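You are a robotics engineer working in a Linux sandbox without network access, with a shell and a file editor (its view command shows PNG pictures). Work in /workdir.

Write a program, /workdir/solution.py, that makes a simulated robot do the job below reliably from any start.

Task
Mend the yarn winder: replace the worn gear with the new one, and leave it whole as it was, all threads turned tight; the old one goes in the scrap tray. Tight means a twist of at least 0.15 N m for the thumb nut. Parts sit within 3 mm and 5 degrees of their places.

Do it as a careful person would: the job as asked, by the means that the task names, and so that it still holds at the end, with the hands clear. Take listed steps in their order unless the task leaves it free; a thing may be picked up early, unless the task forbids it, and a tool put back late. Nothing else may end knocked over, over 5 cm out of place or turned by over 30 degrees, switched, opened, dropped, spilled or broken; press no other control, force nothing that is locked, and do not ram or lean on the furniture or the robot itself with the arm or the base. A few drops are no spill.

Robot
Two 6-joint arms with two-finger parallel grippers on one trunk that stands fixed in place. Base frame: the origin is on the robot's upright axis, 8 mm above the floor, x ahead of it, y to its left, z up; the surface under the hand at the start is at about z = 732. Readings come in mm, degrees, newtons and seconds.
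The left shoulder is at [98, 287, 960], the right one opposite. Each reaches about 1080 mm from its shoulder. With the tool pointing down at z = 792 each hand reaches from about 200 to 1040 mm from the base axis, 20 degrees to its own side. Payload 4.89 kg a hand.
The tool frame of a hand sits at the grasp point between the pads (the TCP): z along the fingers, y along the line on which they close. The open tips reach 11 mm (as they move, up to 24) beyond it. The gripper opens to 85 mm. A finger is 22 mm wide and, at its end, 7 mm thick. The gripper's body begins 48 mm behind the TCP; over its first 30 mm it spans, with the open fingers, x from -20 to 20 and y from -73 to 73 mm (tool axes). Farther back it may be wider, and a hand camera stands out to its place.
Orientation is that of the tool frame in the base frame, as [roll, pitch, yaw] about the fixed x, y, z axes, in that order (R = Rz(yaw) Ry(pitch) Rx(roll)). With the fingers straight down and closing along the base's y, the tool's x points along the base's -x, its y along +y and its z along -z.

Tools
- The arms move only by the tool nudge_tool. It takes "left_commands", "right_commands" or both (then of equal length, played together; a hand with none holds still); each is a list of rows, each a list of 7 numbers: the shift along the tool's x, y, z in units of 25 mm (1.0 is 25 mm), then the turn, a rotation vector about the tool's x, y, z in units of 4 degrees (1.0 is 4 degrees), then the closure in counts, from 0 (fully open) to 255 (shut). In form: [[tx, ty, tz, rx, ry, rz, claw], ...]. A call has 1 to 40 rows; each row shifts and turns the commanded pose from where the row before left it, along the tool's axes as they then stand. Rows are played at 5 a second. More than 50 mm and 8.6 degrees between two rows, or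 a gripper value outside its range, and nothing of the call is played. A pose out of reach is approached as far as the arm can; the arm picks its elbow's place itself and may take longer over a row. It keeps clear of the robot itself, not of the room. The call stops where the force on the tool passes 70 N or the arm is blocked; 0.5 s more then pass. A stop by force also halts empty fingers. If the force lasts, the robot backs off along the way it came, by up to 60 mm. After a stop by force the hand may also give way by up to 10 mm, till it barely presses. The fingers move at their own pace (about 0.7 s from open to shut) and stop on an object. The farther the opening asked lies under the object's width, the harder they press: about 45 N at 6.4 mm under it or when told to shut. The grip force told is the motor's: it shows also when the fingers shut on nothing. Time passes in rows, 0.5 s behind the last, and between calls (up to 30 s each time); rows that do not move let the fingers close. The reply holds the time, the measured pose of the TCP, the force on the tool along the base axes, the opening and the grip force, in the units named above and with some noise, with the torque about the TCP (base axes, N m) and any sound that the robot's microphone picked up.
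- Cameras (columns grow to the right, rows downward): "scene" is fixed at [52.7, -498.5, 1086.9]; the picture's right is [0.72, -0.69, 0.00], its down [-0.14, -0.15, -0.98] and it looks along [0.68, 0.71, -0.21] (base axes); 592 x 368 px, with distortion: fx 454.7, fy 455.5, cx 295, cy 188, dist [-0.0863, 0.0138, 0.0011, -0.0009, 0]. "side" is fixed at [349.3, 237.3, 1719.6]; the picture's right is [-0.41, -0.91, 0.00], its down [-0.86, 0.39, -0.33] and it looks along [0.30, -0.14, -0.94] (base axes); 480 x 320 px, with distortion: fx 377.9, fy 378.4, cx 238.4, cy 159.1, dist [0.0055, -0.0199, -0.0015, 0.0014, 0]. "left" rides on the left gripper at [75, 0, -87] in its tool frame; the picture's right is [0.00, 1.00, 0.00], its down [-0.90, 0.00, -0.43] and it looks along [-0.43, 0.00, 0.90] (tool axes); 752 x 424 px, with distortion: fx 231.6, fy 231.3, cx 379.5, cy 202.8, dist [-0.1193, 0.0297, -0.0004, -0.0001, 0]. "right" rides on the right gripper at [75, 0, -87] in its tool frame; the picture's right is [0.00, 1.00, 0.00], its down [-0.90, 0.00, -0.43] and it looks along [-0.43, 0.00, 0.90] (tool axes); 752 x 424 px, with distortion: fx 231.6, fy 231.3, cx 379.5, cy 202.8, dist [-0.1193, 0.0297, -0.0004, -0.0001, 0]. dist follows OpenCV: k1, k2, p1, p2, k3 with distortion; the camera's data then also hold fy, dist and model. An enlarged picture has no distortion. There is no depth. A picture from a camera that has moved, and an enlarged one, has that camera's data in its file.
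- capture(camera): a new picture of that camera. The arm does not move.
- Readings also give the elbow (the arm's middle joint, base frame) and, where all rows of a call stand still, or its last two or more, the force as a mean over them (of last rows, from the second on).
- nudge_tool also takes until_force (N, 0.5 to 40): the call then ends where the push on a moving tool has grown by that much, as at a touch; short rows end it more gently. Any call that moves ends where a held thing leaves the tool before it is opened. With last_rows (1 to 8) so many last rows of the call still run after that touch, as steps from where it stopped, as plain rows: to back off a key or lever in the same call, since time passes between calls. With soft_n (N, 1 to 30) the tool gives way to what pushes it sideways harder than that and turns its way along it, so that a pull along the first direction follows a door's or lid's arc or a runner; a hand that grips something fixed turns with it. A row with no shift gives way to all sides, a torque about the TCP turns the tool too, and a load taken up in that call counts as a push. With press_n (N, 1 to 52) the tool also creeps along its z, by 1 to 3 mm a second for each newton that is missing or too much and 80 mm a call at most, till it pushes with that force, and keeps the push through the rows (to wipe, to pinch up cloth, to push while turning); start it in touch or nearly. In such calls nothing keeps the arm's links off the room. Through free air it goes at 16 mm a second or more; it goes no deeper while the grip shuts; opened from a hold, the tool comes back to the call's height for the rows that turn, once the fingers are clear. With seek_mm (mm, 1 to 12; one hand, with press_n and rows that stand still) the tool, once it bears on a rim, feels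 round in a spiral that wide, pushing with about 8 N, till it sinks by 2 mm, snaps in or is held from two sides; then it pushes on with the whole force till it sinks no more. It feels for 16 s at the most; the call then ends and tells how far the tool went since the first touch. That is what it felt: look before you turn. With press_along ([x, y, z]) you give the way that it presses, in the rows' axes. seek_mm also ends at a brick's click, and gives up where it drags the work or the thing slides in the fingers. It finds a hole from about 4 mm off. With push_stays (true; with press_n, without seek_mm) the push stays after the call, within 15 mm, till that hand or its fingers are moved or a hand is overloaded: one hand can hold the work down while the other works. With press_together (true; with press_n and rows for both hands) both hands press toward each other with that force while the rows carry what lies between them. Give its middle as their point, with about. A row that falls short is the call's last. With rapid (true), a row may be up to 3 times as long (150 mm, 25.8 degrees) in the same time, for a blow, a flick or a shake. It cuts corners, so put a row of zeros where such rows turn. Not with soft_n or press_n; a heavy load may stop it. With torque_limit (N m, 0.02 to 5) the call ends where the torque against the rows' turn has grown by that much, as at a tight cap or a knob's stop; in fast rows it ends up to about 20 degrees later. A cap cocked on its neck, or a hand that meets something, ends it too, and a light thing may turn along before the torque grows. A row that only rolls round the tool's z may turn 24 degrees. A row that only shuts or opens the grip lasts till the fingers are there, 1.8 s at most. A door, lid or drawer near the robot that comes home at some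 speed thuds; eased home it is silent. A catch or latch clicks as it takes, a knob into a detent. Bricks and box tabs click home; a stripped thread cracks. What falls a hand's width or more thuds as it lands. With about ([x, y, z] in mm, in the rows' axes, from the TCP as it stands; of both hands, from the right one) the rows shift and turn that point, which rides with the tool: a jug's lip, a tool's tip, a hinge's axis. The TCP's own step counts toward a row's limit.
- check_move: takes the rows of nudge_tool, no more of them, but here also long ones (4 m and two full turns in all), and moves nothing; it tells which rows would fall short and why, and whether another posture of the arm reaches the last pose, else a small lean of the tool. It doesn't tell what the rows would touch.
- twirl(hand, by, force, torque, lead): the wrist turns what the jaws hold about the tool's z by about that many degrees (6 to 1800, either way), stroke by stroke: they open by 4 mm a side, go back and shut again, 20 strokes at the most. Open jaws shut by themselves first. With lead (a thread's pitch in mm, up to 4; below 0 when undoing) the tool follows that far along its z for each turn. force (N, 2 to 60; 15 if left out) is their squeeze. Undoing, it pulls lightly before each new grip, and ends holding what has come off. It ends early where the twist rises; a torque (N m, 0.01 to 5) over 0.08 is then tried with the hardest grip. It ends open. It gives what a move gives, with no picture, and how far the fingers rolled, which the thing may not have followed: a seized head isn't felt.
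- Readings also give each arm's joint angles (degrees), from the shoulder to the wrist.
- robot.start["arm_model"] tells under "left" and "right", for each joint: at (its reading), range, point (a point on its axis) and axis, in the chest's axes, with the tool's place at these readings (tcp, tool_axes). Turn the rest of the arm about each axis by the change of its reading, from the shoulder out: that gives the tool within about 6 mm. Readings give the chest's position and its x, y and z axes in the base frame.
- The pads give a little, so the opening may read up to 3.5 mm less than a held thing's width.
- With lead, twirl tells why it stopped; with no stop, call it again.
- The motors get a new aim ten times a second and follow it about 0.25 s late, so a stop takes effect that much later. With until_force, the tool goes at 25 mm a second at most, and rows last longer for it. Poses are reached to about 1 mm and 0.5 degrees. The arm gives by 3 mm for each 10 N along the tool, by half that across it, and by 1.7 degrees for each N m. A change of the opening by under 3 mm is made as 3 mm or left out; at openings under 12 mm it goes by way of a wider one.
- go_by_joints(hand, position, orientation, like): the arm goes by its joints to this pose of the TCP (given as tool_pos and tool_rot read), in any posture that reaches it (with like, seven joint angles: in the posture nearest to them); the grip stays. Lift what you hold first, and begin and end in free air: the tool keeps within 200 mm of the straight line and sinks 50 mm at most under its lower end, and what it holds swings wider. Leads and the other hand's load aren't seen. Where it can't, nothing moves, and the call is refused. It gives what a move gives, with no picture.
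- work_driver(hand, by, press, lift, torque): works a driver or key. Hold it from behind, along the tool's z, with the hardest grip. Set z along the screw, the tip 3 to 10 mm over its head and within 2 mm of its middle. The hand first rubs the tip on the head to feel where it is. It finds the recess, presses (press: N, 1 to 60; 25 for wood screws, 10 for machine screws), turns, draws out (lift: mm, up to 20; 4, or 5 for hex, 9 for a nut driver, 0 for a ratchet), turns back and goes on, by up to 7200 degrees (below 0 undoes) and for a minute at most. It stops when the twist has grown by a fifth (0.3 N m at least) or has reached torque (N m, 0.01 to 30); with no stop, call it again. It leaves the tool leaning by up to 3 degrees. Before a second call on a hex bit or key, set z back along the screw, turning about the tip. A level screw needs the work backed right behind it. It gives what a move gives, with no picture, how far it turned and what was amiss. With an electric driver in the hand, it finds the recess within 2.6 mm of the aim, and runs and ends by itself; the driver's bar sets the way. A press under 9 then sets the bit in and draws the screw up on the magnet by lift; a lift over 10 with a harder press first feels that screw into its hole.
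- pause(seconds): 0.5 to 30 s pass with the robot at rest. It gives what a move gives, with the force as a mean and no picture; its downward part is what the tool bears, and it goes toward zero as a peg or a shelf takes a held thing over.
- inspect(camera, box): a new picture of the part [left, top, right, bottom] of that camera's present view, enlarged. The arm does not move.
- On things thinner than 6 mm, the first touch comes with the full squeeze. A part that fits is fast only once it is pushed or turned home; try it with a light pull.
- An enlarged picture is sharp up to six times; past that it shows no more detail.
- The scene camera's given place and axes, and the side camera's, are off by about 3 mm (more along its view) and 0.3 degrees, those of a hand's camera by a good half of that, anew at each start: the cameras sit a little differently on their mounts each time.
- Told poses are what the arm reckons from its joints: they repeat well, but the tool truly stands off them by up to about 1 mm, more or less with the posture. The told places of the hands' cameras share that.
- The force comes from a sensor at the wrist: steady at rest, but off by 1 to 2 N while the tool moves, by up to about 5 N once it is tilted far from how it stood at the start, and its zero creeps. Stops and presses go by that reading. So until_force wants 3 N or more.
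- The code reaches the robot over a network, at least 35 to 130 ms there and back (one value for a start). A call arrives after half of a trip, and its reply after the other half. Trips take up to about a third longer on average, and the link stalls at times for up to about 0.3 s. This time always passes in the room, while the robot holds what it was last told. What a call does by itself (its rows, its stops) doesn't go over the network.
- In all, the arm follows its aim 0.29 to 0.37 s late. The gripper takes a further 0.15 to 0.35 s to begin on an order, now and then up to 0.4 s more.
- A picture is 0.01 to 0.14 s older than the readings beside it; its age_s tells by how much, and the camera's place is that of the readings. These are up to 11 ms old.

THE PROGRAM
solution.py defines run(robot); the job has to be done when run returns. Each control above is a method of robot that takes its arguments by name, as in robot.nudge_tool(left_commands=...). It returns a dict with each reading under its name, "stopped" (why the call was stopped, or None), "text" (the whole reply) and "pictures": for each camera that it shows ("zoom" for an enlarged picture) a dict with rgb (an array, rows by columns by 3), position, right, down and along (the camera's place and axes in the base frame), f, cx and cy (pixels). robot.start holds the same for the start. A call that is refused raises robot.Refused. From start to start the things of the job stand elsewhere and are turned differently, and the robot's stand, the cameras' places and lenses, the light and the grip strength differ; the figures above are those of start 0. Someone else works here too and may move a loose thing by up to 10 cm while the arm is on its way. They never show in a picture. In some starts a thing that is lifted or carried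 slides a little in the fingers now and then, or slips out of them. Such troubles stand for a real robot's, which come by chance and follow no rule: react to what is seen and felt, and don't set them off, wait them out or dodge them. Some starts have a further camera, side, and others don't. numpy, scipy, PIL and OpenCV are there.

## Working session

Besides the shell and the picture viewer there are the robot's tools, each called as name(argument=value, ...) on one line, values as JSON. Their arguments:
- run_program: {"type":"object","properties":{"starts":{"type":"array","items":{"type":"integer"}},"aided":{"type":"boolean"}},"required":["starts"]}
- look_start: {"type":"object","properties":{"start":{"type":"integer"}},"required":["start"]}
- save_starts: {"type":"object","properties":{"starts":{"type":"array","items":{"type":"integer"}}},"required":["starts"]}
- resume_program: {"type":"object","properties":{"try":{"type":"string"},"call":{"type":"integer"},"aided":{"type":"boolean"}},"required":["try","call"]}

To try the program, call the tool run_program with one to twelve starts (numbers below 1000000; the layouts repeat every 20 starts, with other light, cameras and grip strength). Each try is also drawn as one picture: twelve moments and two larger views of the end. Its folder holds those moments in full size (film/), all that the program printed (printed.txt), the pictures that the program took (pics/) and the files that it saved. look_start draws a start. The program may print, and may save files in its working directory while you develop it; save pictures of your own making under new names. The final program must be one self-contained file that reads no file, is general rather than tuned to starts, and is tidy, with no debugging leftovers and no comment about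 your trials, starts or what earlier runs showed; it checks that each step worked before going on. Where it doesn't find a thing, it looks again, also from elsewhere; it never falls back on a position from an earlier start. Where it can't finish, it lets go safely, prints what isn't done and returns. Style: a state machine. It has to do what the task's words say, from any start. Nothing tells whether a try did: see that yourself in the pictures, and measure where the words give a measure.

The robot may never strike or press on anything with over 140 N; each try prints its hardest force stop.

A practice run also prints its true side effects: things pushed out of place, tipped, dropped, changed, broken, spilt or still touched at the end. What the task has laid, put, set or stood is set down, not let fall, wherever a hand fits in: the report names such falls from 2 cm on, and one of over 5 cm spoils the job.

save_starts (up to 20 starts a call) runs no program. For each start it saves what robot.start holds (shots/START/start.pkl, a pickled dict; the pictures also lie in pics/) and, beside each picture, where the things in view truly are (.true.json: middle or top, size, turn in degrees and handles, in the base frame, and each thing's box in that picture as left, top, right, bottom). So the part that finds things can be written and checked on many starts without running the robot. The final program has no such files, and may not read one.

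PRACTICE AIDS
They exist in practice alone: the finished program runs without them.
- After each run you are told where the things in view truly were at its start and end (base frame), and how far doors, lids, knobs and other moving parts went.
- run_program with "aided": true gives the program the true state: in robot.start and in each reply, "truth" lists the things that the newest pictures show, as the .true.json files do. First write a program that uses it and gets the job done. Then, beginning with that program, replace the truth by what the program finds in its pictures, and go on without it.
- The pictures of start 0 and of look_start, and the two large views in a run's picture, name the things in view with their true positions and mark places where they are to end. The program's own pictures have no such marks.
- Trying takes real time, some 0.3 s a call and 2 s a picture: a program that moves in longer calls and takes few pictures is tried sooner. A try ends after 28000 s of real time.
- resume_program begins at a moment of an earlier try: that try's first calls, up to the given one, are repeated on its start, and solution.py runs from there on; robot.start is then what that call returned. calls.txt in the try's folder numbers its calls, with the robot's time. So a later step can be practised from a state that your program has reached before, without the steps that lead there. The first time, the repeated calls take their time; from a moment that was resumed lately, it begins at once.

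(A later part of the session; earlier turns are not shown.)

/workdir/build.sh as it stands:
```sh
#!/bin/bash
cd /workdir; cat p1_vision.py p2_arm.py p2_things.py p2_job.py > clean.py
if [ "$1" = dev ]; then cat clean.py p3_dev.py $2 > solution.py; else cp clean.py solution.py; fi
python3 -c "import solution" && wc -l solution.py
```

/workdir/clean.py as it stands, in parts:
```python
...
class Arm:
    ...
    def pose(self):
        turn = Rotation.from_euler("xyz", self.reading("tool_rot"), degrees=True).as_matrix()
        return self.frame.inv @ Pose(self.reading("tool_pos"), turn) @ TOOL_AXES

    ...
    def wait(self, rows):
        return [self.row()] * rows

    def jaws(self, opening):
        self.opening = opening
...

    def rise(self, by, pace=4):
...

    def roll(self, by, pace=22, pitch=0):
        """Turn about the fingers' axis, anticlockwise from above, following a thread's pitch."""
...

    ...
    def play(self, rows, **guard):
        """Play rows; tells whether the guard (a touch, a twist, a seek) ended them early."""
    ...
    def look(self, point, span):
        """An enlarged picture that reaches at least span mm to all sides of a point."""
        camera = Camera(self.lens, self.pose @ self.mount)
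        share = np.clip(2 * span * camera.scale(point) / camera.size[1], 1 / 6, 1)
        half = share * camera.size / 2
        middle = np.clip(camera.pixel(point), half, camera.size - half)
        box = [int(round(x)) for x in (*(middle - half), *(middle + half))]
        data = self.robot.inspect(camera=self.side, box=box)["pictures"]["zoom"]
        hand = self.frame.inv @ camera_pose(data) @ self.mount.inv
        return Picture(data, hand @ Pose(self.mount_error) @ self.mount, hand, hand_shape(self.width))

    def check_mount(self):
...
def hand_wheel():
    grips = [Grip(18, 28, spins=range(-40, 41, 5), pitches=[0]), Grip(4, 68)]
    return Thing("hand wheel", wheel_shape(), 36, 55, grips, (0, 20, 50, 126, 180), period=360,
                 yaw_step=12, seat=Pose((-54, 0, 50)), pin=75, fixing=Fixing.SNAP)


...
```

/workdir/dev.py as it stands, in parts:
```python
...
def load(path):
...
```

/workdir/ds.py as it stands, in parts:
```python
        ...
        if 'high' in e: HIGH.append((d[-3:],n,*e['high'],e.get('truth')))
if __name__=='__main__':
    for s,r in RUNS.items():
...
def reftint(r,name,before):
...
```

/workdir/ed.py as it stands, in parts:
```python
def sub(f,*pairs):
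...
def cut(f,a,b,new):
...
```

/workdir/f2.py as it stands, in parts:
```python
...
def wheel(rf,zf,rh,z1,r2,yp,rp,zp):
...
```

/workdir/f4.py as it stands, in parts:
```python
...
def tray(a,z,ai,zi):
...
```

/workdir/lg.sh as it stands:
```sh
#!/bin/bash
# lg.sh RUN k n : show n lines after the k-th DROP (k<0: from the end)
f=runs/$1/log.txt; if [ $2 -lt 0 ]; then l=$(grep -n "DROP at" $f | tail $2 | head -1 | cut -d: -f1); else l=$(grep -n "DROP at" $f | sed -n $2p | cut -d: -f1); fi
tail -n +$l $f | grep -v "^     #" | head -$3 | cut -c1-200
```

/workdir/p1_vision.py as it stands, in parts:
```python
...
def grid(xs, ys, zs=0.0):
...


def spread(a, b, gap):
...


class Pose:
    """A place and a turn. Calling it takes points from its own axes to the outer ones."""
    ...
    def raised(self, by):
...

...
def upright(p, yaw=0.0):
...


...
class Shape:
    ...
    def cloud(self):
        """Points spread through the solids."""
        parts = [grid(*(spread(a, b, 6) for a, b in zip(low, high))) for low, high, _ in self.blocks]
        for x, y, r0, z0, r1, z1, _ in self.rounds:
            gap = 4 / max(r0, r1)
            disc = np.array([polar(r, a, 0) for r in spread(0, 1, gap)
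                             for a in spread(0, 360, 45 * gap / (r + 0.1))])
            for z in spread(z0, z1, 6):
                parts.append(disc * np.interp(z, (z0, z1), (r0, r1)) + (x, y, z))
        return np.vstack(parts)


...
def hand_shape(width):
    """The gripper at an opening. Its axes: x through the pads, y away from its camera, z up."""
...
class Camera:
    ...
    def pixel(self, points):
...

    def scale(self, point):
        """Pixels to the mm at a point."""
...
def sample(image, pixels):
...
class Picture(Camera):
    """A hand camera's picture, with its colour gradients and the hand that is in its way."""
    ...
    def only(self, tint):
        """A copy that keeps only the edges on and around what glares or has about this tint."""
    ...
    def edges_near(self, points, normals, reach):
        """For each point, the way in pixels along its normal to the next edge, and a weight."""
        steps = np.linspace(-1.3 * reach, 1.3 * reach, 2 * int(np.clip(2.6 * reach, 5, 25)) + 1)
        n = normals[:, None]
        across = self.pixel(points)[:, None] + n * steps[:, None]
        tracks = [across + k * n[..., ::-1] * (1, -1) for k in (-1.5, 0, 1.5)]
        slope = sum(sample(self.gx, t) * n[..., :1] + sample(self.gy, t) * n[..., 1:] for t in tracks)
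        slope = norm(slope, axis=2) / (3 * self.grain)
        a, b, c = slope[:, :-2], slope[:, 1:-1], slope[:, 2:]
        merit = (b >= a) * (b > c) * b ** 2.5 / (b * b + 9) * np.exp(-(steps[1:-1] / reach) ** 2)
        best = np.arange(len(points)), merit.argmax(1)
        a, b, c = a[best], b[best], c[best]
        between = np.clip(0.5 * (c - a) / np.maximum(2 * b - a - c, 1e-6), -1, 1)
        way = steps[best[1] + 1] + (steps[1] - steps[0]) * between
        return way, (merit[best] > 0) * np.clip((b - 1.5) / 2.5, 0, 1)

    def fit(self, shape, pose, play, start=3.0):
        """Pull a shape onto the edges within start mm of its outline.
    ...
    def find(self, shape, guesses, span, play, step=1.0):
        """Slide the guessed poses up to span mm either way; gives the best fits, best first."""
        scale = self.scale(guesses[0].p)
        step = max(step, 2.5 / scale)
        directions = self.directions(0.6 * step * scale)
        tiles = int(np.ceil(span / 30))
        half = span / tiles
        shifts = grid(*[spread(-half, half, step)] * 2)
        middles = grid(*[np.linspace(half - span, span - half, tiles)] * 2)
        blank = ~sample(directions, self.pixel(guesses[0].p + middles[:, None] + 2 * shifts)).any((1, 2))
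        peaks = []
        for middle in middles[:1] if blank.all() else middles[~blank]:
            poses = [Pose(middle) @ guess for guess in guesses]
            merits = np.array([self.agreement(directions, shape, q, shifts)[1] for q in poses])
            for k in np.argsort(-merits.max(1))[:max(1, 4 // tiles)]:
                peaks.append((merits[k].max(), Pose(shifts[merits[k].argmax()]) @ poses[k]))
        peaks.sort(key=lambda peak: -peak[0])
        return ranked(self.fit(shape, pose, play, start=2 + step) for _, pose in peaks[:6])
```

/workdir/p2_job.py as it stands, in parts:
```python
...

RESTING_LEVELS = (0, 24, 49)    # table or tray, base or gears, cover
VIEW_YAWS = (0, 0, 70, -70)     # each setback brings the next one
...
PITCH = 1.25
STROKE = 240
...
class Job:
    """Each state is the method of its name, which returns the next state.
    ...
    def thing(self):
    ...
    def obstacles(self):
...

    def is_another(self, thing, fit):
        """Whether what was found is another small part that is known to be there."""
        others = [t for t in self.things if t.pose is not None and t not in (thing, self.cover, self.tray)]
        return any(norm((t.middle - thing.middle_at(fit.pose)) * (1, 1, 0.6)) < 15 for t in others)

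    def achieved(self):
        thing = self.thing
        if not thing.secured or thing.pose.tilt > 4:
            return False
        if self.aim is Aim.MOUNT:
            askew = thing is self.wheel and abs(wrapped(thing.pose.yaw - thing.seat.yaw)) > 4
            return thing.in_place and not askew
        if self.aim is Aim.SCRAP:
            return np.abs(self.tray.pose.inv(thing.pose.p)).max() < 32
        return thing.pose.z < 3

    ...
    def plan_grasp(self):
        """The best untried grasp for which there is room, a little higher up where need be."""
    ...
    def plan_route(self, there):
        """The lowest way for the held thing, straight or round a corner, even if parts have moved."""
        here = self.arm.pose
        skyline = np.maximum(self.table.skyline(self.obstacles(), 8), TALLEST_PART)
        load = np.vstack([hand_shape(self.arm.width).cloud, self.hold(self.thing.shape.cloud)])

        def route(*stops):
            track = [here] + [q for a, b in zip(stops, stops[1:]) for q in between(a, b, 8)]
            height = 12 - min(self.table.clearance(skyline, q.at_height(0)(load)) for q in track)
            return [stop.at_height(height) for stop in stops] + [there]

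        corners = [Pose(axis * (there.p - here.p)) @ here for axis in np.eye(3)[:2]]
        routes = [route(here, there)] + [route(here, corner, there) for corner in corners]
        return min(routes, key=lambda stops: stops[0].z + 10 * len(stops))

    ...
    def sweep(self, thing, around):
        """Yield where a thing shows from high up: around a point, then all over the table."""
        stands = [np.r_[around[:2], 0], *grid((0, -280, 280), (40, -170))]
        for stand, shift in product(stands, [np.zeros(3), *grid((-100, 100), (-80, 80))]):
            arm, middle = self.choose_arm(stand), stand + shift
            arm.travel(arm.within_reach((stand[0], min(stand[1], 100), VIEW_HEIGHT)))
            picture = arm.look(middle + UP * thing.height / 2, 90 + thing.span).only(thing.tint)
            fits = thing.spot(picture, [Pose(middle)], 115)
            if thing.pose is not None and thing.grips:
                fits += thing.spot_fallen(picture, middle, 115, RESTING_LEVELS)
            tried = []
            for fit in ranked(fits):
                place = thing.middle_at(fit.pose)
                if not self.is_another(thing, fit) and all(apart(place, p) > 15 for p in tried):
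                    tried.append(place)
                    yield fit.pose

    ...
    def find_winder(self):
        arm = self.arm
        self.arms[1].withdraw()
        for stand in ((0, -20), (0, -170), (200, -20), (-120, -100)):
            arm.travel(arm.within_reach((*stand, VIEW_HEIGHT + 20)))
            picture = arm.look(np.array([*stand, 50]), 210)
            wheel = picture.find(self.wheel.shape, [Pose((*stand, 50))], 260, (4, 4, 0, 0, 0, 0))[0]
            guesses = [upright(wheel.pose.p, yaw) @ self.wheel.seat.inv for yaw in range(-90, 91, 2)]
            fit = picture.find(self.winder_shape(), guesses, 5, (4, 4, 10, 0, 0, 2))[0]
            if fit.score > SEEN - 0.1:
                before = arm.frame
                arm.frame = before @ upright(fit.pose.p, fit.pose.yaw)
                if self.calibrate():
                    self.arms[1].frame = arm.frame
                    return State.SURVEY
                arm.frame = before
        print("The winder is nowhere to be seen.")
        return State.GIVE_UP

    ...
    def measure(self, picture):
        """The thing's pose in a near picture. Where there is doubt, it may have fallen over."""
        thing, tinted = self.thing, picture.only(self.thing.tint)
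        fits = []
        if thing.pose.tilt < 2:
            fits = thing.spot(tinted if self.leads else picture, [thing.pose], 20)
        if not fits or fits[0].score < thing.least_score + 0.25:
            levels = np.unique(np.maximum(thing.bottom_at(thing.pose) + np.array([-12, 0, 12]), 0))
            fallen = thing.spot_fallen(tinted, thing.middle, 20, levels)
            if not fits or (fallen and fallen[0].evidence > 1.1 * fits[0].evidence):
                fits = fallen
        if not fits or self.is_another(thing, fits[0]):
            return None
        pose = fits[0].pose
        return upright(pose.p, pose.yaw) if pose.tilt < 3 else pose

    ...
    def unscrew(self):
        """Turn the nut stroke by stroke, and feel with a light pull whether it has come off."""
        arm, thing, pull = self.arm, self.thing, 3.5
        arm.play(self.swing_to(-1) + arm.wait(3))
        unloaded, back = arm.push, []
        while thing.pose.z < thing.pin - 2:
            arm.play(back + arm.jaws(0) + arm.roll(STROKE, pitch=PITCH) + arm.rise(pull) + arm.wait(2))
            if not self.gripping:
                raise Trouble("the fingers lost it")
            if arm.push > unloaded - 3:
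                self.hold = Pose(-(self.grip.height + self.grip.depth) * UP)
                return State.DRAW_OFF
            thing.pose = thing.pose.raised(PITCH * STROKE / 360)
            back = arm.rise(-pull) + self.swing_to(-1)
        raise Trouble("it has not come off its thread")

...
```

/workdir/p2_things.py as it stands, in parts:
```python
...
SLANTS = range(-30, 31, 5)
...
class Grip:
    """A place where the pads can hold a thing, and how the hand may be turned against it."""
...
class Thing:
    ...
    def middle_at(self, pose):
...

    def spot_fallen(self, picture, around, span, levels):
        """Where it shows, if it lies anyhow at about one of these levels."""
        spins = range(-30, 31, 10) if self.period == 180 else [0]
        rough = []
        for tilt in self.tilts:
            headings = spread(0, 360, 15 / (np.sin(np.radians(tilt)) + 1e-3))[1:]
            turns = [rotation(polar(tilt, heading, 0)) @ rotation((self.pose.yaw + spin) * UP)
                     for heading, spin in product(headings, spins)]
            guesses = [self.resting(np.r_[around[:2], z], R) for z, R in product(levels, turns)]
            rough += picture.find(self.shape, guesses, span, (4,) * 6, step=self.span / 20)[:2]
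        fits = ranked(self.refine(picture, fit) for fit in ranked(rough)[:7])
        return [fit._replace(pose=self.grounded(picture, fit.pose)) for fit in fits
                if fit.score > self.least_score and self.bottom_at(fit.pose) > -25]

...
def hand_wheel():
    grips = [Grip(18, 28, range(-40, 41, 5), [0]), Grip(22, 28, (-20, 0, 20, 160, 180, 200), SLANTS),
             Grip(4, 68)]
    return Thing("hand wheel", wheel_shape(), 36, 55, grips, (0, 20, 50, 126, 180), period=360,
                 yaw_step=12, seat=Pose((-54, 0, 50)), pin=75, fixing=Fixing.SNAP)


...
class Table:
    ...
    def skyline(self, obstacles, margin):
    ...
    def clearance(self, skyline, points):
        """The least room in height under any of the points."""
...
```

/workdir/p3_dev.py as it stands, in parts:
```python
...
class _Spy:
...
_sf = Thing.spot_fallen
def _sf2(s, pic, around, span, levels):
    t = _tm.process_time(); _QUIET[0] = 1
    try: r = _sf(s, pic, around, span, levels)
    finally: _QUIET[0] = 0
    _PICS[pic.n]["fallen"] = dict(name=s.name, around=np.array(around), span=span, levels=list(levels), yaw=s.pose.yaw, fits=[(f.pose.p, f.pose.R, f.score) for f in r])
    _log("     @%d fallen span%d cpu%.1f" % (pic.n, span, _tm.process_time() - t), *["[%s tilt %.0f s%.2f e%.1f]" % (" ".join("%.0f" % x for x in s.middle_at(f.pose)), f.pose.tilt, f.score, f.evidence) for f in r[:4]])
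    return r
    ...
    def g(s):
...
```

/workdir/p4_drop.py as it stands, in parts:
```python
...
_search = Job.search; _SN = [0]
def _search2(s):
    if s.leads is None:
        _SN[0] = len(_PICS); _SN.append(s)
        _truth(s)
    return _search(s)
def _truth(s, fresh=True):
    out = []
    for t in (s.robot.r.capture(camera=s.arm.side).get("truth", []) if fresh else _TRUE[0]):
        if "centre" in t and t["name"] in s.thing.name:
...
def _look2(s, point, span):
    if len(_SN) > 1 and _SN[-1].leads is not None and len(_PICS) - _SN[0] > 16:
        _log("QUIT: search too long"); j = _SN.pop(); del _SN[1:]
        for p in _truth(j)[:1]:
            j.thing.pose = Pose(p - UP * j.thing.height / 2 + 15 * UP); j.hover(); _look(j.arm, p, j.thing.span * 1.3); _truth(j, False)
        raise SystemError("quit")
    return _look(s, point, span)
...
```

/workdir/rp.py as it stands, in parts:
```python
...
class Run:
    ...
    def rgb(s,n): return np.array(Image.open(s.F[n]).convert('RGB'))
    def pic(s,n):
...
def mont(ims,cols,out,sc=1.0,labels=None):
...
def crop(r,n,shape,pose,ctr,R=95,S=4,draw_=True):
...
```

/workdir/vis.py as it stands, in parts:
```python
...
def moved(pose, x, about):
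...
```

```bash
cd /workdir && python3 - <<'E'
from ed import *
cut('p2_job.py','    def is_another','    def achieved','''    def is_another(self, thing, fit):
        """Whether another small part, or one of the outer gears, has been mistaken for a thing."""
        small = [t for t in self.things if t not in (self.cover, self.tray)]
        known = [t.middle for t in small if t is not thing and t.pose is not None] + OUTER_GEARS
        gaps = norm((known - thing.middle_at(fit.pose)) * (1, 1, 0.6), axis=1)
        return thing in small and gaps.min() < 15

''')
sub('p2_job.py',
("RESTING_LEVELS = (0","OUTER_GEARS = [(-54, 0, 30), (54, 0, 30)]\nRESTING_LEVELS = (0"),
("thing.spot_fallen(picture, middle, 115, RESTING_LEVELS)","thing.spot_fallen(picture, middle, 115, RESTING_LEVELS, slack=0.1)"),
("        if not fits or fits[0].score < thing.least_score + 0.25:","        if self.setbacks or not fits or fits[0].score < thing.least_score + 0.1:"))
sub('p2_things.py',
("def spot_fallen(self, picture, around, span, levels):","def spot_fallen(self, picture, around, span, levels, slack=0.0):"),
("if fit.score > self.least_score and self","if fit.score > self.least_score - slack and self"))
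sub('p3_dev.py',("def _sf2(s, pic, around, span, levels):","def _sf2(s, pic, around, span, levels, slack=0.0):"),("_sf(s, pic, around, span, levels)","_sf(s, pic, around, span, levels, slack)"))
sub('p4_drop.py',('''        _truth(s)
    return _search(s)''','''        _truth(s)
    _IN[0] = 1
    try: return _search(s)
    finally: _IN[0] = 0
_IN = [0]'''),("_SN[-1].leads is not None and len(_PICS) - _SN[0] > 16","_IN[0] and len(_PICS) - _SN[0] > 24"))
E
./build.sh dev p4_drop.py; awk 'length>100{print FILENAME": "FNR": "length}' p1_vision.py p2_*[mbs].py; grep -n "TRUTH worn" runs/018_start104/log.txt | tail -2
cat > g11.py <<'E'
from clean import *
import pickle,time
class R: start=pickle.load(open('shots/4/start.pkl','rb')); Refused=Exception
def job(k):
    j=Job(R); j.arm.frame=upright((680,0,735),-90)
    P={0:(225,-60,0),1:(125,-115,0),2:(-195,-60,0),3:(-240,-15,0),4:(-45,-150,0)}
    for i in range(min(k,5)): j.steps[i][0].pose=Pose(P[i])
    j.tray.pose=Pose((280,90,0)); j.new.pose=Pose((-200,80,0)); j.steps=j.steps[k:]
    return j
if __name__=='__main__':
  j=job(5)
  for y in range(45,-46,-15):
    print(y,end=': ')
    for x in range(-110,131,20):
        j.worn.pose=Pose((x,y,18))
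        sky=j.table.skyline(j.obstacles(),0)
        if j.table.clearance(sky,j.worn.pose(j.worn.shape.cloud*(0.85,0.85,1)))<-11: print('  .  ',end=' '); continue
        j.worn.pose=j.worn.pose.raised(max(0,-j.table.clearance(sky,j.worn.pose(j.worn.shape.cloud*(0.85,0.85,1)))))
        t=time.time(); g=j.plan_grasp()
        print('NO%3.0f'%(time.time()-t) if g is None else '%d:%3.0f'%(j.worn.grips.index(g[0]),g[1].tilt),end=' ')
    print()
E
python3 g11.py
```

```text
1618 solution.py
p1_vision.py: 171: 101
p1_vision.py: 396: 102
p1_vision.py: 442: 105
p2_arm.py: 165: 102
p2_job.py: 194: 102
p2_job.py: 291: 101
p2_job.py: 432: 103
p2_things.py: 158: 101
371:  TRUTH worn gear [96.  32.6 30.3] tilt 0 | believed [96.9 31.7 30.4] tilt 0
382:  TRUTH worn gear [96.  32.6 30.3] tilt 0 | believed [96.8 32.4 30.3] tilt 0
45: 0:  0 0:  0 0:  0 0:  0 0:  0 0:  0 0:  0 0:  0 1:  5 1: 15   .     .   1: 15 
30:   .   0:  0 0:  0   .   0:  0 0:  0 0:  0 0:  0   .   1:  5 1: 10   .     .   
15:   .   0:  0   .     .     .     .     .     .     .     .   1: 15   .     .   
0:   .   0:  0   .     .     .     .     .     .     .     .   0:  0   .     .   
-15:   .   0:  0   .     .     .     .     .     .     .     .   0:  0   .     .   
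-30:   .   0:  0 0:  0   .   0:  0 0:  0 0:  0 0:  0   .   0:  0 0:  0   .     .   
-45: 0:  0 0:  0 0:  0 0:  0 0:  0 0:  0 0:  0 0:  0 0:  0 0:  0 0:  0 0:  0 0:  0 
```

```bash
cd /workdir && python3 - <<'E'
from ed import *
sub('p1_vision.py',
("        parts = [grid(*(spread(a, b, 6) for a, b in zip(low, high))) for low, high, _ in self.blocks]\n","        parts = [grid(*map(spread, low, high, (6, 6, 6))) for low, high, _ in self.blocks]\n"),
('''        tracks = [across + k * n[..., ::-1] * (1, -1) for k in (-1.5, 0, 1.5)]
        slope = sum(sample(self.gx, t) * n[..., :1] + sample(self.gy, t) * n[..., 1:] for t in tracks)
''','''        slope = sum(sample(self.gx, track) * n[..., :1] + sample(self.gy, track) * n[..., 1:]
                    for track in (across + k * n[..., ::-1] * (1, -1) for k in (-1.5, 0, 1.5)))
'''),
('''        blank = ~sample(directions, self.pixel(guesses[0].p + middles[:, None] + 2 * shifts)).any((1, 2))
''','''        surroundings = guesses[0].p + middles[:, None] + 2 * shifts
        blank = ~sample(directions, self.pixel(surroundings)).any((1, 2))
'''),
("        between = np.clip(0.5 * (c - a)","        fraction = np.clip(0.5 * (c - a)"),
("(steps[1] - steps[0]) * between","(steps[1] - steps[0]) * fraction"))
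sub('p2_arm.py',
("        return Picture(data, hand @ Pose(self.mount_error) @ self.mount, hand, hand_shape(self.width))\n","        eye = hand @ Pose(self.mount_error) @ self.mount\n        return Picture(data, eye, hand, hand_shape(self.width))\n"))
sub('p2_job.py',
('"""The lowest way for the held thing, straight or round a corner, even if parts have moved."""','"""The lowest way, straight or round a corner, that also clears a part that was moved."""'),
('''            guesses = [upright(wheel.pose.p, yaw) @ self.wheel.seat.inv for yaw in range(-90, 91, 2)]
''','''            guesses = [upright(wheel.pose.p, a) @ self.wheel.seat.inv for a in range(-90, 91, 2)]
'''),
('''            arm.play(back + arm.jaws(0) + arm.roll(STROKE, pitch=PITCH) + arm.rise(pull) + arm.wait(2))
''','''            stroke = arm.jaws(0) + arm.roll(STROKE, pitch=PITCH)
            arm.play(back + stroke + arm.rise(pull) + arm.wait(2))
'''))
sub('p2_things.py',
("grips = [Grip(18, 28, range(-40, 41, 5), [0]), Grip(22, 28, (-20, 0, 20, 160, 180, 200), SLANTS),\n             Grip(4, 68)]",
 "grips = [Grip(18, 28, spins=range(-40, 41, 5), pitches=[0]),\n             Grip(22, 28, spins=(-20, 0, 20, 160, 180, 200), pitches=SLANTS), Grip(4, 68)]"))
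E
./build.sh dev p4_drop.py; awk 'length>100{print FILENAME": "FNR": "length}' clean.py
```

```text
1621 solution.py
```

run_program(starts=[100,102,104,106,107,109,110,111,113,115], aided=true)

```text
start 100: the program ran to its end; ended at 647 s after 139 calls; force stops 0; side effects: winder nut1 on the floor; picture: runs/019_start100/film.png
truly, at the start (base frame, mm): large gear middle [641.0, 163.0, 775.0], turned -89.0 degrees; small gear middle [643.0, 55.0, 775.0], turned -89.0 degrees; new gear middle [679.0, 336.0, 757.0], turned 23.0 degrees; gear cover middle [642.0, 109.0, 802.0], turned -89.0 degrees; thumb nut middle [639.0, 234.0, 802.0], turned -89.0 degrees; thumb nut middle [645.0, -16.0, 802.0], turned -89.0 degrees; hand wheel middle [641.0, 163.0, 813.0], turned -89.0 degrees; winding cone middle [643.0, 55.0, 836.0], turned -89.0 degrees; worn gear middle [642.0, 99.0, 775.0], turned -89.0 degrees; scrap tray top [739.0, -169.0, 749.0], turned -89.0 degrees; scrap tray middle [739.0, -169.0, 756.0], turned -89.0 degrees
truly, at the end (base frame, mm): large gear middle [641.0, 163.0, 775.0], turned -89.0 degrees; small gear middle [643.0, 55.0, 775.0], turned -89.0 degrees; new gear middle [679.0, 336.0, 757.0], turned 23.0 degrees; gear cover middle [642.0, 109.0, 802.0], turned -89.0 degrees; thumb nut middle [639.0, 234.0, 802.0], turned -89.0 degrees; thumb nut middle [1139.0, -2204.0, 18.0], turned 105.0 degrees; hand wheel middle [641.0, 163.0, 813.0], turned -89.0 degrees; winding cone middle [587.0, -117.0, 786.0], turned -89.0 degrees; worn gear middle [642.0, 99.0, 775.0], turned -89.0 degrees; scrap tray top [739.0, -169.0, 749.0], turned -89.0 degrees
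right thumb nut, carry: drop
right thumb nut, look: the left arm fell short
right thumb nut, look: the left arm fell short
right thumb nut, look: the left arm fell short
right thumb nut, look: the left arm fell short
right thumb nut, look: the right arm fell short
right thumb nut, grasp: it is no longer between the fingers
right thumb nut, grasp: it is no longer between the fingers
right thumb nut, grasp: it is no longer between the fingers
Not done: take off the right thumb nut; take off the hand wheel; take off the left thumb nut; take off the gear cover; put the worn gear in the scrap tray; fit the new gear; fit the gear cover; fit the left thumb nut; fit the hand wheel; fit the right thumb nut; fit the winding cone
t 647.4 calls 138

start 102: the program ran to its end; ended at 1163 s after 459 calls; force stops 0; side effects: none; picture: runs/019_start102/film.png
truly, at the start (base frame, mm): large gear middle [636.0, 111.0, 764.0], turned -82.0 degrees; small gear middle [651.0, 4.0, 764.0], turned -82.0 degrees; new gear middle [675.0, 370.0, 746.0], turned -42.0 degrees; gear cover middle [643.0, 58.0, 791.0], turned -82.0 degrees; thumb nut middle [626.0, 182.0, 791.0], turned -82.0 degrees; thumb nut middle [660.0, -66.0, 791.0], turned -82.0 degrees; hand wheel middle [636.0, 111.0, 802.0], turned -82.0 degrees; winding cone middle [651.0, 4.0, 826.0], turned -82.0 degrees; worn gear middle [645.0, 48.0, 764.0], turned -82.0 degrees; scrap tray top [771.0, -207.0, 738.0], turned -82.0 degrees; scrap tray middle [771.0, -207.0, 745.0], turned -82.0 degrees
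truly, at the end (base frame, mm): large gear middle [636.0, 111.0, 764.0], turned -82.0 degrees; small gear middle [651.0, 4.0, 764.0], turned -82.0 degrees; new gear middle [645.0, 48.0, 764.0], turned -52.0 degrees; gear cover middle [643.0, 58.0, 791.0], turned -82.0 degrees; thumb nut middle [626.0, 182.0, 791.0], turned 35.0 degrees; thumb nut middle [660.0, -66.0, 791.0], turned 71.0 degrees; hand wheel middle [636.0, 111.0, 802.0], turned -82.0 degrees; winding cone middle [651.0, 4.0, 826.0], turned 7.0 degrees; worn gear middle [769.0, -207.0, 750.0], turned -83.0 degrees; scrap tray top [771.0, -207.0, 738.0], turned -82.0 degrees
new gear, carry: drop
left thumb nut, carry: drop
right thumb nut, carry: drop
winding cone, carry: drop
The winder is mended, and the worn gear is in the scrap tray.
t 1162.5 calls 455

start 104: the program ran to its end; ended at 1440 s after 497 calls; force stops 0; side effects: none; picture: runs/019_start104/film.png
truly, at the start (base frame, mm): large gear middle [778.0, 57.0, 770.0], turned -103.0 degrees; small gear middle [753.0, -48.0, 770.0], turned -103.0 degrees; new gear middle [802.0, 258.0, 752.0], turned 56.0 degrees; gear cover middle [766.0, 5.0, 797.0], turned -103.0 degrees; thumb nut middle [794.0, 126.0, 797.0], turned -103.0 degrees; thumb nut middle [737.0, -117.0, 797.0], turned -103.0 degrees; hand wheel middle [778.0, 57.0, 808.0], turned -103.0 degrees; winding cone middle [753.0, -48.0, 832.0], turned -103.0 degrees; worn gear middle [764.0, -5.0, 770.0], turned -103.0 degrees; scrap tray top [789.0, -288.0, 744.0], turned -103.0 degrees; scrap tray middle [789.0, -288.0, 751.0], turned -103.0 degrees
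truly, at the end (base frame, mm): large gear middle [778.0, 57.0, 770.0], turned -103.0 degrees; small gear middle [753.0, -48.0, 770.0], turned -103.0 degrees; new gear middle [764.0, -5.0, 770.0], turned 6.0 degrees; gear cover middle [766.0, 4.0, 797.0], turned -103.0 degrees; thumb nut middle [794.0, 126.0, 797.0], turned 7.0 degrees; thumb nut middle [737.0, -117.0, 797.0], turned -10.0 degrees; hand wheel middle [778.0, 57.0, 808.0], turned -103.0 degrees; winding cone middle [753.0, -48.0, 832.0], turned -102.0 degrees; worn gear middle [788.0, -288.0, 756.0], turned -19.0 degrees; scrap tray top [789.0, -288.0, 744.0], turned -103.0 degrees
winding cone, carry: drop
right thumb nut, carry: drop
gear cover, carry: drop
worn gear, carry: drop
new gear, carry: drop
hand wheel, carry: drop
The winder is mended, and the worn gear is in the scrap tray.
t 1439.7 calls 491

start 106: the program ran to its end; ended at 1297 s after 482 calls; force stops 0; side effects: none; picture: runs/019_start106/film.png
truly, at the start (base frame, mm): large gear middle [684.0, 92.0, 763.0], turned -88.0 degrees; small gear middle [688.0, -16.0, 763.0], turned -88.0 degrees; new gear middle [617.0, 324.0, 745.0], turned 104.0 degrees; gear cover middle [686.0, 38.0, 790.0], turned -88.0 degrees; thumb nut middle [682.0, 163.0, 790.0], turned -88.0 degrees; thumb nut middle [691.0, -87.0, 790.0], turned -88.0 degrees; hand wheel middle [684.0, 92.0, 801.0], turned -88.0 degrees; winding cone middle [688.0, -16.0, 825.0], turned -88.0 degrees; worn gear middle [687.0, 28.0, 763.0], turned -88.0 degrees; scrap tray top [786.0, -239.0, 737.0], turned -88.0 degrees; scrap tray middle [786.0, -239.0, 744.0], turned -88.0 degrees
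truly, at the end (base frame, mm): large gear middle [684.0, 92.0, 763.0], turned -88.0 degrees; small gear middle [688.0, -16.0, 763.0], turned -88.0 degrees; new gear middle [687.0, 28.0, 763.0], turned 63.0 degrees; gear cover middle [687.0, 37.0, 790.0], turned -88.0 degrees; thumb nut middle [682.0, 163.0, 790.0], turned -78.0 degrees; thumb nut middle [691.0, -87.0, 790.0], turned 28.0 degrees; hand wheel middle [684.0, 92.0, 801.0], turned -87.0 degrees; winding cone middle [688.0, -16.0, 825.0], turned -92.0 degrees; worn gear middle [785.0, -239.0, 749.0], turned -94.0 degrees; scrap tray top [786.0, -239.0, 737.0], turned -88.0 degrees
left thumb nut, carry: drop
worn gear, carry: drop
new gear, carry: drop
hand wheel, carry: drop
hand wheel, carry: stopped in row 7 (left hand): the held thing left the tool; the commanded pose is now the measured one
right thumb nut, carry: drop
winding cone, carry: drop
The winder is mended, and the worn gear is in the scrap tray.
t 1297.2 calls 475

start 107: the program ran to its end; ended at 1059 s after 274 calls; force stops 0; side effects: none; picture: runs/019_start107/film.png
truly, at the start (base frame, mm): large gear middle [750.0, 113.0, 775.0], turned -77.0 degrees; small gear middle [774.0, 8.0, 775.0], turned -77.0 degrees; new gear middle [655.0, 255.0, 757.0], turned -6.0 degrees; gear cover middle [762.0, 60.0, 802.0], turned -77.0 degrees; thumb nut middle [734.0, 182.0, 802.0], turned -77.0 degrees; thumb nut middle [790.0, -62.0, 802.0], turned -77.0 degrees; hand wheel middle [750.0, 113.0, 813.0], turned -77.0 degrees; winding cone middle [774.0, 8.0, 837.0], turned -77.0 degrees; worn gear middle [764.0, 51.0, 775.0], turned -77.0 degrees; scrap tray top [913.0, -193.0, 749.0], turned -77.0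 degrees
truly, at the end (base frame, mm): large gear middle [750.0, 113.0, 775.0], turned -77.0 degrees; small gear middle [774.0, 8.0, 775.0], turned -77.0 degrees; new gear middle [655.0, 255.0, 757.0], turned -6.0 degrees; gear cover middle [615.0, 27.0, 759.0], turned -77.0 degrees; thumb nut middle [667.0, 346.0, 753.0], turned 43.0 degrees; thumb nut middle [676.0, -170.0, 753.0], turned -154.0 degrees; hand wheel middle [551.0, 243.0, 763.0], turned -77.0 degrees; winding cone middle [757.0, -174.0, 787.0], turned -80.0 degrees; worn gear middle [821.0, -219.0, 760.0], turned 46.0 degrees; scrap tray top [913.0, -193.0, 749.0], turned -77.0 degrees; scrap tray middle [913.0, -193.0, 756.0], turned -77.0 degrees
right thumb nut, carry: drop
hand wheel, carry: drop
worn gear, carry: drop
in run
    state = getattr(self, state.name.lower())()
  File "solution.py", line 1595, in _search2
    try: return _search(s)
                ~~~~~~~^^^
  File "solution.py", line 1538, in g
    try: return f(s)
                ~^^^
  File "solution.py", line 1210, in search
    pose = next(leads, None)
  File "solution.py", line 1104, in sweep
    picture = arm.look(middle + UP * thing.height / 2, 90 + thing.span).only(thing.tint)
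              ~~~~~~~~^^^^^^^^^^^^^^^^^^^^^^^^^^^^^^^^^^^^^^^^^^^^^^^^^
  File "solution.py", line 1619, in _look2
    raise SystemError("quit")
SystemError: quit

t 1058.6 calls 269

start 109: the program ran to its end; ended at 1281 s after 462 calls; force stops 0; side effects: none; picture: runs/019_start109/film.png
truly, at the start (base frame, mm): large gear middle [789.0, 117.0, 772.0], turned -101.0 degrees; small gear middle [767.0, 11.0, 772.0], turned -101.0 degrees; new gear middle [621.0, 76.0, 754.0], turned 94.0 degrees; gear cover middle [778.0, 64.0, 799.0], turned -101.0 degrees; thumb nut middle [803.0, 186.0, 799.0], turned -101.0 degrees; thumb nut middle [753.0, -59.0, 799.0], turned -101.0 degrees; hand wheel middle [789.0, 117.0, 810.0], turned -101.0 degrees; winding cone middle [767.0, 11.0, 833.0], turned -101.0 degrees; worn gear middle [776.0, 54.0, 772.0], turned -101.0 degrees; scrap tray top [811.0, -229.0, 746.0], turned -101.0 degrees; scrap tray middle [811.0, -229.0, 753.0], turned -101.0 degrees
truly, at the end (base frame, mm): large gear middle [789.0, 117.0, 772.0], turned -101.0 degrees; small gear middle [767.0, 11.0, 772.0], turned -101.0 degrees; new gear middle [776.0, 54.0, 772.0], turned 105.0 degrees; gear cover middle [778.0, 63.0, 799.0], turned -102.0 degrees; thumb nut middle [803.0, 186.0, 799.0], turned 148.0 degrees; thumb nut middle [753.0, -59.0, 799.0], turned 119.0 degrees; hand wheel middle [789.0, 117.0, 810.0], turned -102.0 degrees; winding cone middle [767.0, 11.0, 833.0], turned -82.0 degrees; worn gear middle [809.0, -228.0, 758.0], turned -102.0 degrees; scrap tray top [811.0, -229.0, 746.0], turned -101.0 degrees
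hand wheel, carry: drop
new gear, carry: drop
left thumb nut, carry: drop
hand wheel, carry: drop
right thumb nut, carry: drop
winding cone, carry: drop
The winder is mended, and the worn gear is in the scrap tray.
t 1280.7 calls 456

start 110: the program ran to its end; ended at 782 s after 147 calls; force stops 0; side effects: winder nut1 on the floor; picture: runs/019_start110/film.png
truly, at the start (base frame, mm): large gear middle [735.0, -90.0, 761.0], turned -95.0 degrees; small gear middle [726.0, -197.0, 761.0], turned -95.0 degrees; new gear middle [850.0, 57.0, 743.0], turned 60.0 degrees; gear cover middle [730.0, -144.0, 788.0], turned -95.0 degrees; thumb nut middle [741.0, -19.0, 788.0], turned -95.0 degrees; thumb nut middle [720.0, -268.0, 788.0], turned -95.0 degrees; hand wheel middle [735.0, -90.0, 799.0], turned -95.0 degrees; winding cone middle [726.0, -197.0, 822.0], turned -95.0 degrees; worn gear middle [730.0, -154.0, 761.0], turned -95.0 degrees; scrap tray top [796.0, -430.0, 735.0], turned -95.0 degrees
truly, at the end (base frame, mm): large gear middle [735.0, -90.0, 761.0], turned -95.0 degrees; small gear middle [726.0, -197.0, 761.0], turned -95.0 degrees; new gear middle [850.0, 57.0, 743.0], turned 60.0 degrees; gear cover middle [730.0, -144.0, 788.0], turned -95.0 degrees; thumb nut middle [741.0, -19.0, 788.0], turned -95.0 degrees; thumb nut middle [-398.0, -948.0, 4.0], turned 38.0 degrees; hand wheel middle [735.0, -90.0, 799.0], turned -95.0 degrees; winding cone middle [651.0, -366.0, 772.0], turned -91.0 degrees; worn gear middle [730.0, -154.0, 761.0], turned -95.0 degrees; scrap tray top [796.0, -430.0, 735.0], turned -95.0 degrees
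right thumb nut, carry: drop
right thumb nut, make_room: there is no room for the hand
right thumb nut, search: the right arm fell short
right thumb nut, make_room: there is no room for the hand
right thumb nut, make_room: there is no room for the hand
right thumb nut, make_room: there is no room for the hand
right thumb nut, look: the right arm fell short
right thumb nut, search: the right arm fell short
right thumb nut, make_room: there is no room for the hand
Not done: take off the right thumb nut; take off the hand wheel; take off the left thumb nut; take off the gear cover; put the worn gear in the scrap tray; fit the new gear; fit the gear cover; fit the left thumb nut; fit the hand wheel; fit the right thumb nut; fit the winding cone
t 781.8 calls 144

start 111: the program ran to its end; ended at 897 s after 194 calls; force stops 0; side effects: winder nut0 on the floor; picture: runs/019_start111/film.png
truly, at the start (base frame, mm): large gear middle [696.0, 154.0, 772.0], turned -83.0 degrees; small gear middle [708.0, 46.0, 772.0], turned -83.0 degrees; new gear middle [621.0, 452.0, 754.0], turned 64.0 degrees; gear cover middle [702.0, 100.0, 798.0], turned -83.0 degrees; thumb nut middle [687.0, 224.0, 798.0], turned -83.0 degrees; thumb nut middle [717.0, -24.0, 798.0], turned -83.0 degrees; hand wheel middle [696.0, 154.0, 809.0], turned -83.0 degrees; winding cone middle [708.0, 46.0, 833.0], turned -83.0 degrees; worn gear middle [703.0, 90.0, 772.0], turned -83.0 degrees; scrap tray top [824.0, -167.0, 745.0], turned -83.0 degrees; scrap tray middle [824.0, -167.0, 752.0], turned -83.0 degrees
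truly, at the end (base frame, mm): large gear middle [696.0, 154.0, 772.0], turned -83.0 degrees; small gear middle [708.0, 46.0, 772.0], turned -83.0 degrees; new gear middle [621.0, 452.0, 754.0], turned 64.0 degrees; gear cover middle [702.0, 100.0, 798.0], turned -83.0 degrees; thumb nut middle [-22.0, 561.0, 15.0], turned 42.0 degrees; thumb nut middle [594.0, -125.0, 749.0], turned 158.0 degrees; hand wheel middle [616.0, 318.0, 759.0], turned -42.0 degrees; winding cone middle [669.0, -131.0, 783.0], turned -83.0 degrees; worn gear middle [703.0, 90.0, 772.0], turned -83.0 degrees; scrap tray top [824.0, -167.0, 745.0], turned -83.0 degrees
hand wheel, carry: drop
left thumb nut, carry: drop
left thumb nut, look: the left arm fell short
left thumb nut, look: the left arm fell short
left thumb nut, search: the left arm fell short
left thumb nut, look: the left arm fell short
left thumb nut, look: the left arm fell short
left thumb nut, look: the left arm fell short
left thumb nut, look: the left arm fell short
left thumb nut, look: the left arm fell short
Not done: take off the left thumb nut; take off the gear cover; put the worn gear in the scrap tray; fit the new gear; fit the gear cover; fit the left thumb nut; fit the hand wheel; fit the right thumb nut; fit the winding cone
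t 896.5 calls 191

start 113: the program ran to its end; ended at 955 s after 255 calls; force stops 0; side effects: none; picture: runs/019_start113/film.png
truly, at the start (base frame, mm): large gear middle [717.0, -117.0, 776.0], turned -99.0 degrees; small gear middle [699.0, -223.0, 776.0], turned -99.0 degrees; new gear middle [779.0, 55.0, 758.0], turned 75.0 degrees; gear cover middle [708.0, -170.0, 803.0], turned -99.0 degrees; thumb nut middle [728.0, -47.0, 803.0], turned -99.0 degrees; thumb nut middle [688.0, -293.0, 803.0], turned -99.0 degrees; hand wheel middle [717.0, -117.0, 814.0], turned -99.0 degrees; winding cone middle [699.0, -223.0, 838.0], turned -99.0 degrees; worn gear middle [706.0, -180.0, 776.0], turned -99.0 degrees; scrap tray top [752.0, -461.0, 750.0], turned -99.0 degrees; scrap tray middle [752.0, -461.0, 757.0], turned -99.0 degrees
truly, at the end (base frame, mm): large gear middle [717.0, -117.0, 776.0], turned -99.0 degrees; small gear middle [699.0, -223.0, 776.0], turned -99.0 degrees; new gear middle [779.0, 55.0, 758.0], turned 75.0 degrees; gear cover middle [560.0, -146.0, 760.0], turned -99.0 degrees; thumb nut middle [729.0, 131.0, 754.0], turned 20.0 degrees; thumb nut middle [636.0, -432.0, 754.0], turned 102.0 degrees; hand wheel middle [670.0, 64.0, 764.0], turned -89.0 degrees; winding cone middle [554.0, -373.0, 788.0], turned -92.0 degrees; worn gear middle [678.0, -444.0, 761.0], turned -89.0 degrees; scrap tray top [752.0, -461.0, 750.0], turned -99.0 degrees; scrap tray middle [752.0, -461.0, 757.0], turned -99.0 degrees; leaflet middle [1025.0, -251.0, 879.0], turned -85.0 degrees
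right thumb nut, carry: stopped in row 25 (right hand): the held thing left the tool; the commanded pose is now the measured one
hand wheel, carry: drop
gear cover, carry: drop
worn gear, carry: drop
in run
    state = getattr(self, state.name.lower())()
  File "solution.py", line 1595, in _search2
    try: return _search(s)
                ~~~~~~~^^^
  File "solution.py", line 1538, in g
    try: return f(s)
                ~^^^
  File "solution.py", line 1210, in search
    pose = next(leads, None)
  File "solution.py", line 1104, in sweep
    picture = arm.look(middle + UP * thing.height / 2, 90 + thing.span).only(thing.tint)
              ~~~~~~~~^^^^^^^^^^^^^^^^^^^^^^^^^^^^^^^^^^^^^^^^^^^^^^^^^
  File "solution.py", line 1619, in _look2
    raise SystemError("quit")
SystemError: quit

t 955.1 calls 250

start 115: the program ran to its end; ended at 1433 s after 344 calls; force stops 0; side effects: none; picture: runs/019_start115/film.png
truly, at the start (base frame, mm): large gear middle [674.0, 93.0, 778.0], turned -95.0 degrees; small gear middle [664.0, -15.0, 778.0], turned -95.0 degrees; new gear middle [779.0, 275.0, 760.0], turned 44.0 degrees; gear cover middle [669.0, 39.0, 805.0], turned -95.0 degrees; thumb nut middle [680.0, 163.0, 805.0], turned -95.0 degrees; thumb nut middle [658.0, -86.0, 805.0], turned -95.0 degrees; hand wheel middle [674.0, 93.0, 816.0], turned -95.0 degrees; winding cone middle [664.0, -15.0, 840.0], turned -95.0 degrees; worn gear middle [668.0, 29.0, 778.0], turned -95.0 degrees; scrap tray top [734.0, -248.0, 752.0], turned -95.0 degrees; scrap tray middle [734.0, -248.0, 759.0], turned -95.0 degrees
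truly, at the end (base frame, mm): large gear middle [674.0, 93.0, 778.0], turned -95.0 degrees; small gear middle [664.0, -15.0, 778.0], turned -95.0 degrees; new gear middle [779.0, 275.0, 760.0], turned 44.0 degrees; gear cover middle [460.0, 58.0, 762.0], turned -95.0 degrees; thumb nut middle [538.0, 246.0, 756.0], turned 148.0 degrees; thumb nut middle [517.0, -153.0, 756.0], turned 55.0 degrees; hand wheel middle [630.0, 269.0, 766.0], turned -135.0 degrees; winding cone middle [597.0, -175.0, 790.0], turned -124.0 degrees; worn gear middle [639.0, -246.0, 763.0], turned -128.0 degrees; scrap tray top [734.0, -248.0, 752.0], turned -95.0 degrees; scrap tray middle [734.0, -248.0, 759.0], turned -95.0 degrees; leaflet middle [1001.0, -27.0, 881.0], turned -90.0 degrees
winding cone, carry: drop
right thumb nut, carry: drop
right thumb nut, grasp: it is no longer between the fingers
right thumb nut, grasp: it is no longer between the fingers
hand wheel, carry: drop
gear cover, carry: drop
worn gear, carry: drop
in run
    state = getattr(self, state.name.lower())()
  File "solution.py", line 1595, in _search2
    try: return _search(s)
                ~~~~~~~^^^
  File "solution.py", line 1538, in g
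    try: return f(s)
                ~^^^
  File "solution.py", line 1210, in search
    pose = next(leads, None)
  File "solution.py", line 1104, in sweep
    picture = arm.look(middle + UP * thing.height / 2, 90 + thing.span).only(thing.tint)
              ~~~~~~~~^^^^^^^^^^^^^^^^^^^^^^^^^^^^^^^^^^^^^^^^^^^^^^^^^
  File "solution.py", line 1619, in _look2
    raise SystemError("quit")
SystemError: quit

t 1432.7 calls 337
```

```bash
cd /workdir && for s in 107 113 115; do echo "== $s"; ./lg.sh 019_start$s -1 16 | grep -v "find pts"; tail -22 runs/019_start$s/log.txt | grep -E "TRUTH|@"; done; for s in 100 110 111; do echo "== $s"; grep -A3 "DROP at" runs/019_start$s/log.txt | tail -4 | cut -c1-150; done
```

```text
== 107
  DROP at row 13 lean False
  !!TROUBLE Trouble('drop')
RECOVER  worn gear SCRAP t598
  TRUTH worn gear [284.6  -4.2  15.4] tilt 133 | believed [279.3  44.2 136.7] tilt 0
SEARCH  worn gear SCRAP t600
     @204 fallen span115 cpu32.2
     @206 fallen span115 cpu52.1 [213 -126 61 tilt 27 s0.34 e5.1] [215 -123 62 tilt 11 s0.33 e5.0] [215 -126 75 tilt 43 s0.33 e4.5] [213 -124 66 tilt 91 s0.17 e2.0]
LOOK  worn gear SCRAP t633
     @210 fallen span20 cpu12.9
  TRUTH worn gear [284.6  -4.2  15.4] tilt 133 | believed [ 212.9 -125.7   60.6] tilt 27
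SEARCH  worn gear SCRAP t668
     @212 fallen span115 cpu26.4
== 113
  DROP at row 7 lean True
  !!TROUBLE Trouble('drop')
RECOVER  worn gear SCRAP t575
  TRUTH worn gear [275.2  14.1  15.1] tilt 130 | believed [156.8  -0.3 153.8] tilt 1
SEARCH  worn gear SCRAP t577
     @195 fallen span115 cpu19.4 [263 -32 46 tilt 28 s0.33 e5.1] [255 -32 61 tilt 17 s0.33 e5.1] [251 -36 71 tilt 3 s0.32 e4.9]
LOOK  worn gear SCRAP t579
     @199 fallen span20 cpu12.7
  TRUTH worn gear [275.2  14.1  15.1] tilt 130 | believed [263.  -31.9  46. ] tilt 28
SEARCH  worn gear SCRAP t604
     @201 fallen span115 cpu10.7
     @203 fallen span115 cpu33.8 [253 -34 69 tilt 19 s0.37 e5.6] [264 -29 36 tilt 19 s0.36 e5.4] [252 -36 70 tilt 5 s0.34 e5.3] [254 -35 63 tilt 6 s0.34 e5.2]
== 115
  DROP at row 14 lean False
  !!TROUBLE Trouble('drop')
RECOVER  worn gear SCRAP t1028
  TRUTH worn gear [286.   -4.9  14.7] tilt 133 | believed [279.4  65.9 136.2] tilt 0
SEARCH  worn gear SCRAP t1030
     @278 fallen span115 cpu25.9
     @280 fallen span115 cpu38.8 [215 -118 70 tilt 15 s0.30 e3.4] [212 -124 53 tilt 20 s0.30 e3.4] [223 -53 95 tilt 8 s0.18 e2.8] [219 -117 100 tilt 65 s0.17 e1.4]
LOOK  worn gear SCRAP t1059
     @284 fallen span20 cpu10.5
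  TRUTH worn gear [286.   -4.9  14.7] tilt 133 | believed [ 215.3 -117.8   69.7] tilt 15
SEARCH  worn gear SCRAP t1094
LOOK  worn gear SCRAP t1094
== 100
  DROP at row 14 lean True
     #55 l t146 n15 (186.4 -97.6 125.9|-0.1 0.1 33.7) w25.9 F [0.5, 0.3, 0.1] T 0.0  
     #56 l t148 n6 (183.4 -105.2 139.2|19.8 -27.6 28.4) w25.9 F [1.6, 1.0, -0.1] T -0.14  
     #57 l t149 n4 (183.3 -105.1 138.4|19.8 -27.6 28.4) w50.8 F [1.6, 1.6, 0.1] T -0.17  
== 110
  DROP at row 6 lean True
     #52 r t140 n7 (149.3 -37.6 126.1|0.0 0.1 86.8) w25.8 F [0.3, 0.3, -0.5] T 0.0  
     #53 r t142 n5 (153.8 -35.9 140.4|20.8 5.3 87.9) w25.8 F [0.2, -0.6, -0.1] T 0.03  
     #54 r t144 n4 (153.9 -35.9 140.2|20.8 5.3 87.9) w50.7 F [0.3, -0.4, 0.3] T 0.04  
== 111
  DROP at row 5 lean True
     #116 l t333 n6 (-140.6 -32.7 124.0|0.1 0.3 93.3) w26.1 F [-0.3, -0.1, -0.7] T 0.0  
     #117 l t334 n4 (-143.6 -37.1 138.7|-13.1 -15.5 95.0) w26.1 F [0.4, -0.2, 0.1] T 0.03  
     #118 l t336 n4 (-143.6 -37.2 138.7|-13.1 -15.4 95.0) w50.7 F [0.6, -0.5, 0.8] T 0.03  
```

```bash
cd /workdir && python3 - <<'E'
from ds import *
ims=[]
for s,n,p in (('107',204,(284.6,-4.2,15.4)),('113',203,(275.2,14.1,15.1)),('115',278,(286,-4.9,14.7))):
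    r=Run('019_start'+s); pic=r.pic(n); ti=reftint(r,'worn gear',n); im=r.rgb(n)
    m=np.abs(pic.only(ti).tensor[...,2])>0
    im2=im.copy(); im2[~m]//=3
    ims+= [im2]
    print(ti, pic.scale(np.array(p)), pic.grain)
    ims+=[crop(r,n,None,None,p,53,4,False)]
M=[np.hstack(ims[i:i+2]) for i in (0,2,4)]
mont(M,1,'pics/v.png',0.85)
E
```

```text
None 1.5098005092298905 0.3606506288051605
[0.58084613 0.22357324 0.18701047] 1.1998302546162012 0.19600805640220642
None 1.5361563935506883 0.26901775598526Traceback (most recent call last):
  File "<stdin>", line 10, in <module>
    return _nx.concatenate(arrs, 1, dtype=dtype, casting=casting)
           ~~~~~~~~~~~~~~~^^^^^^^^^^^^^^^^^^^^^^^^^^^^^^^^^^^^^^^
ValueError: all the input array dimensions except for the concatenation axis must match exactly, but along dimension 0, the array at index 0 has size 421 and the array at index 1 has size 424
```

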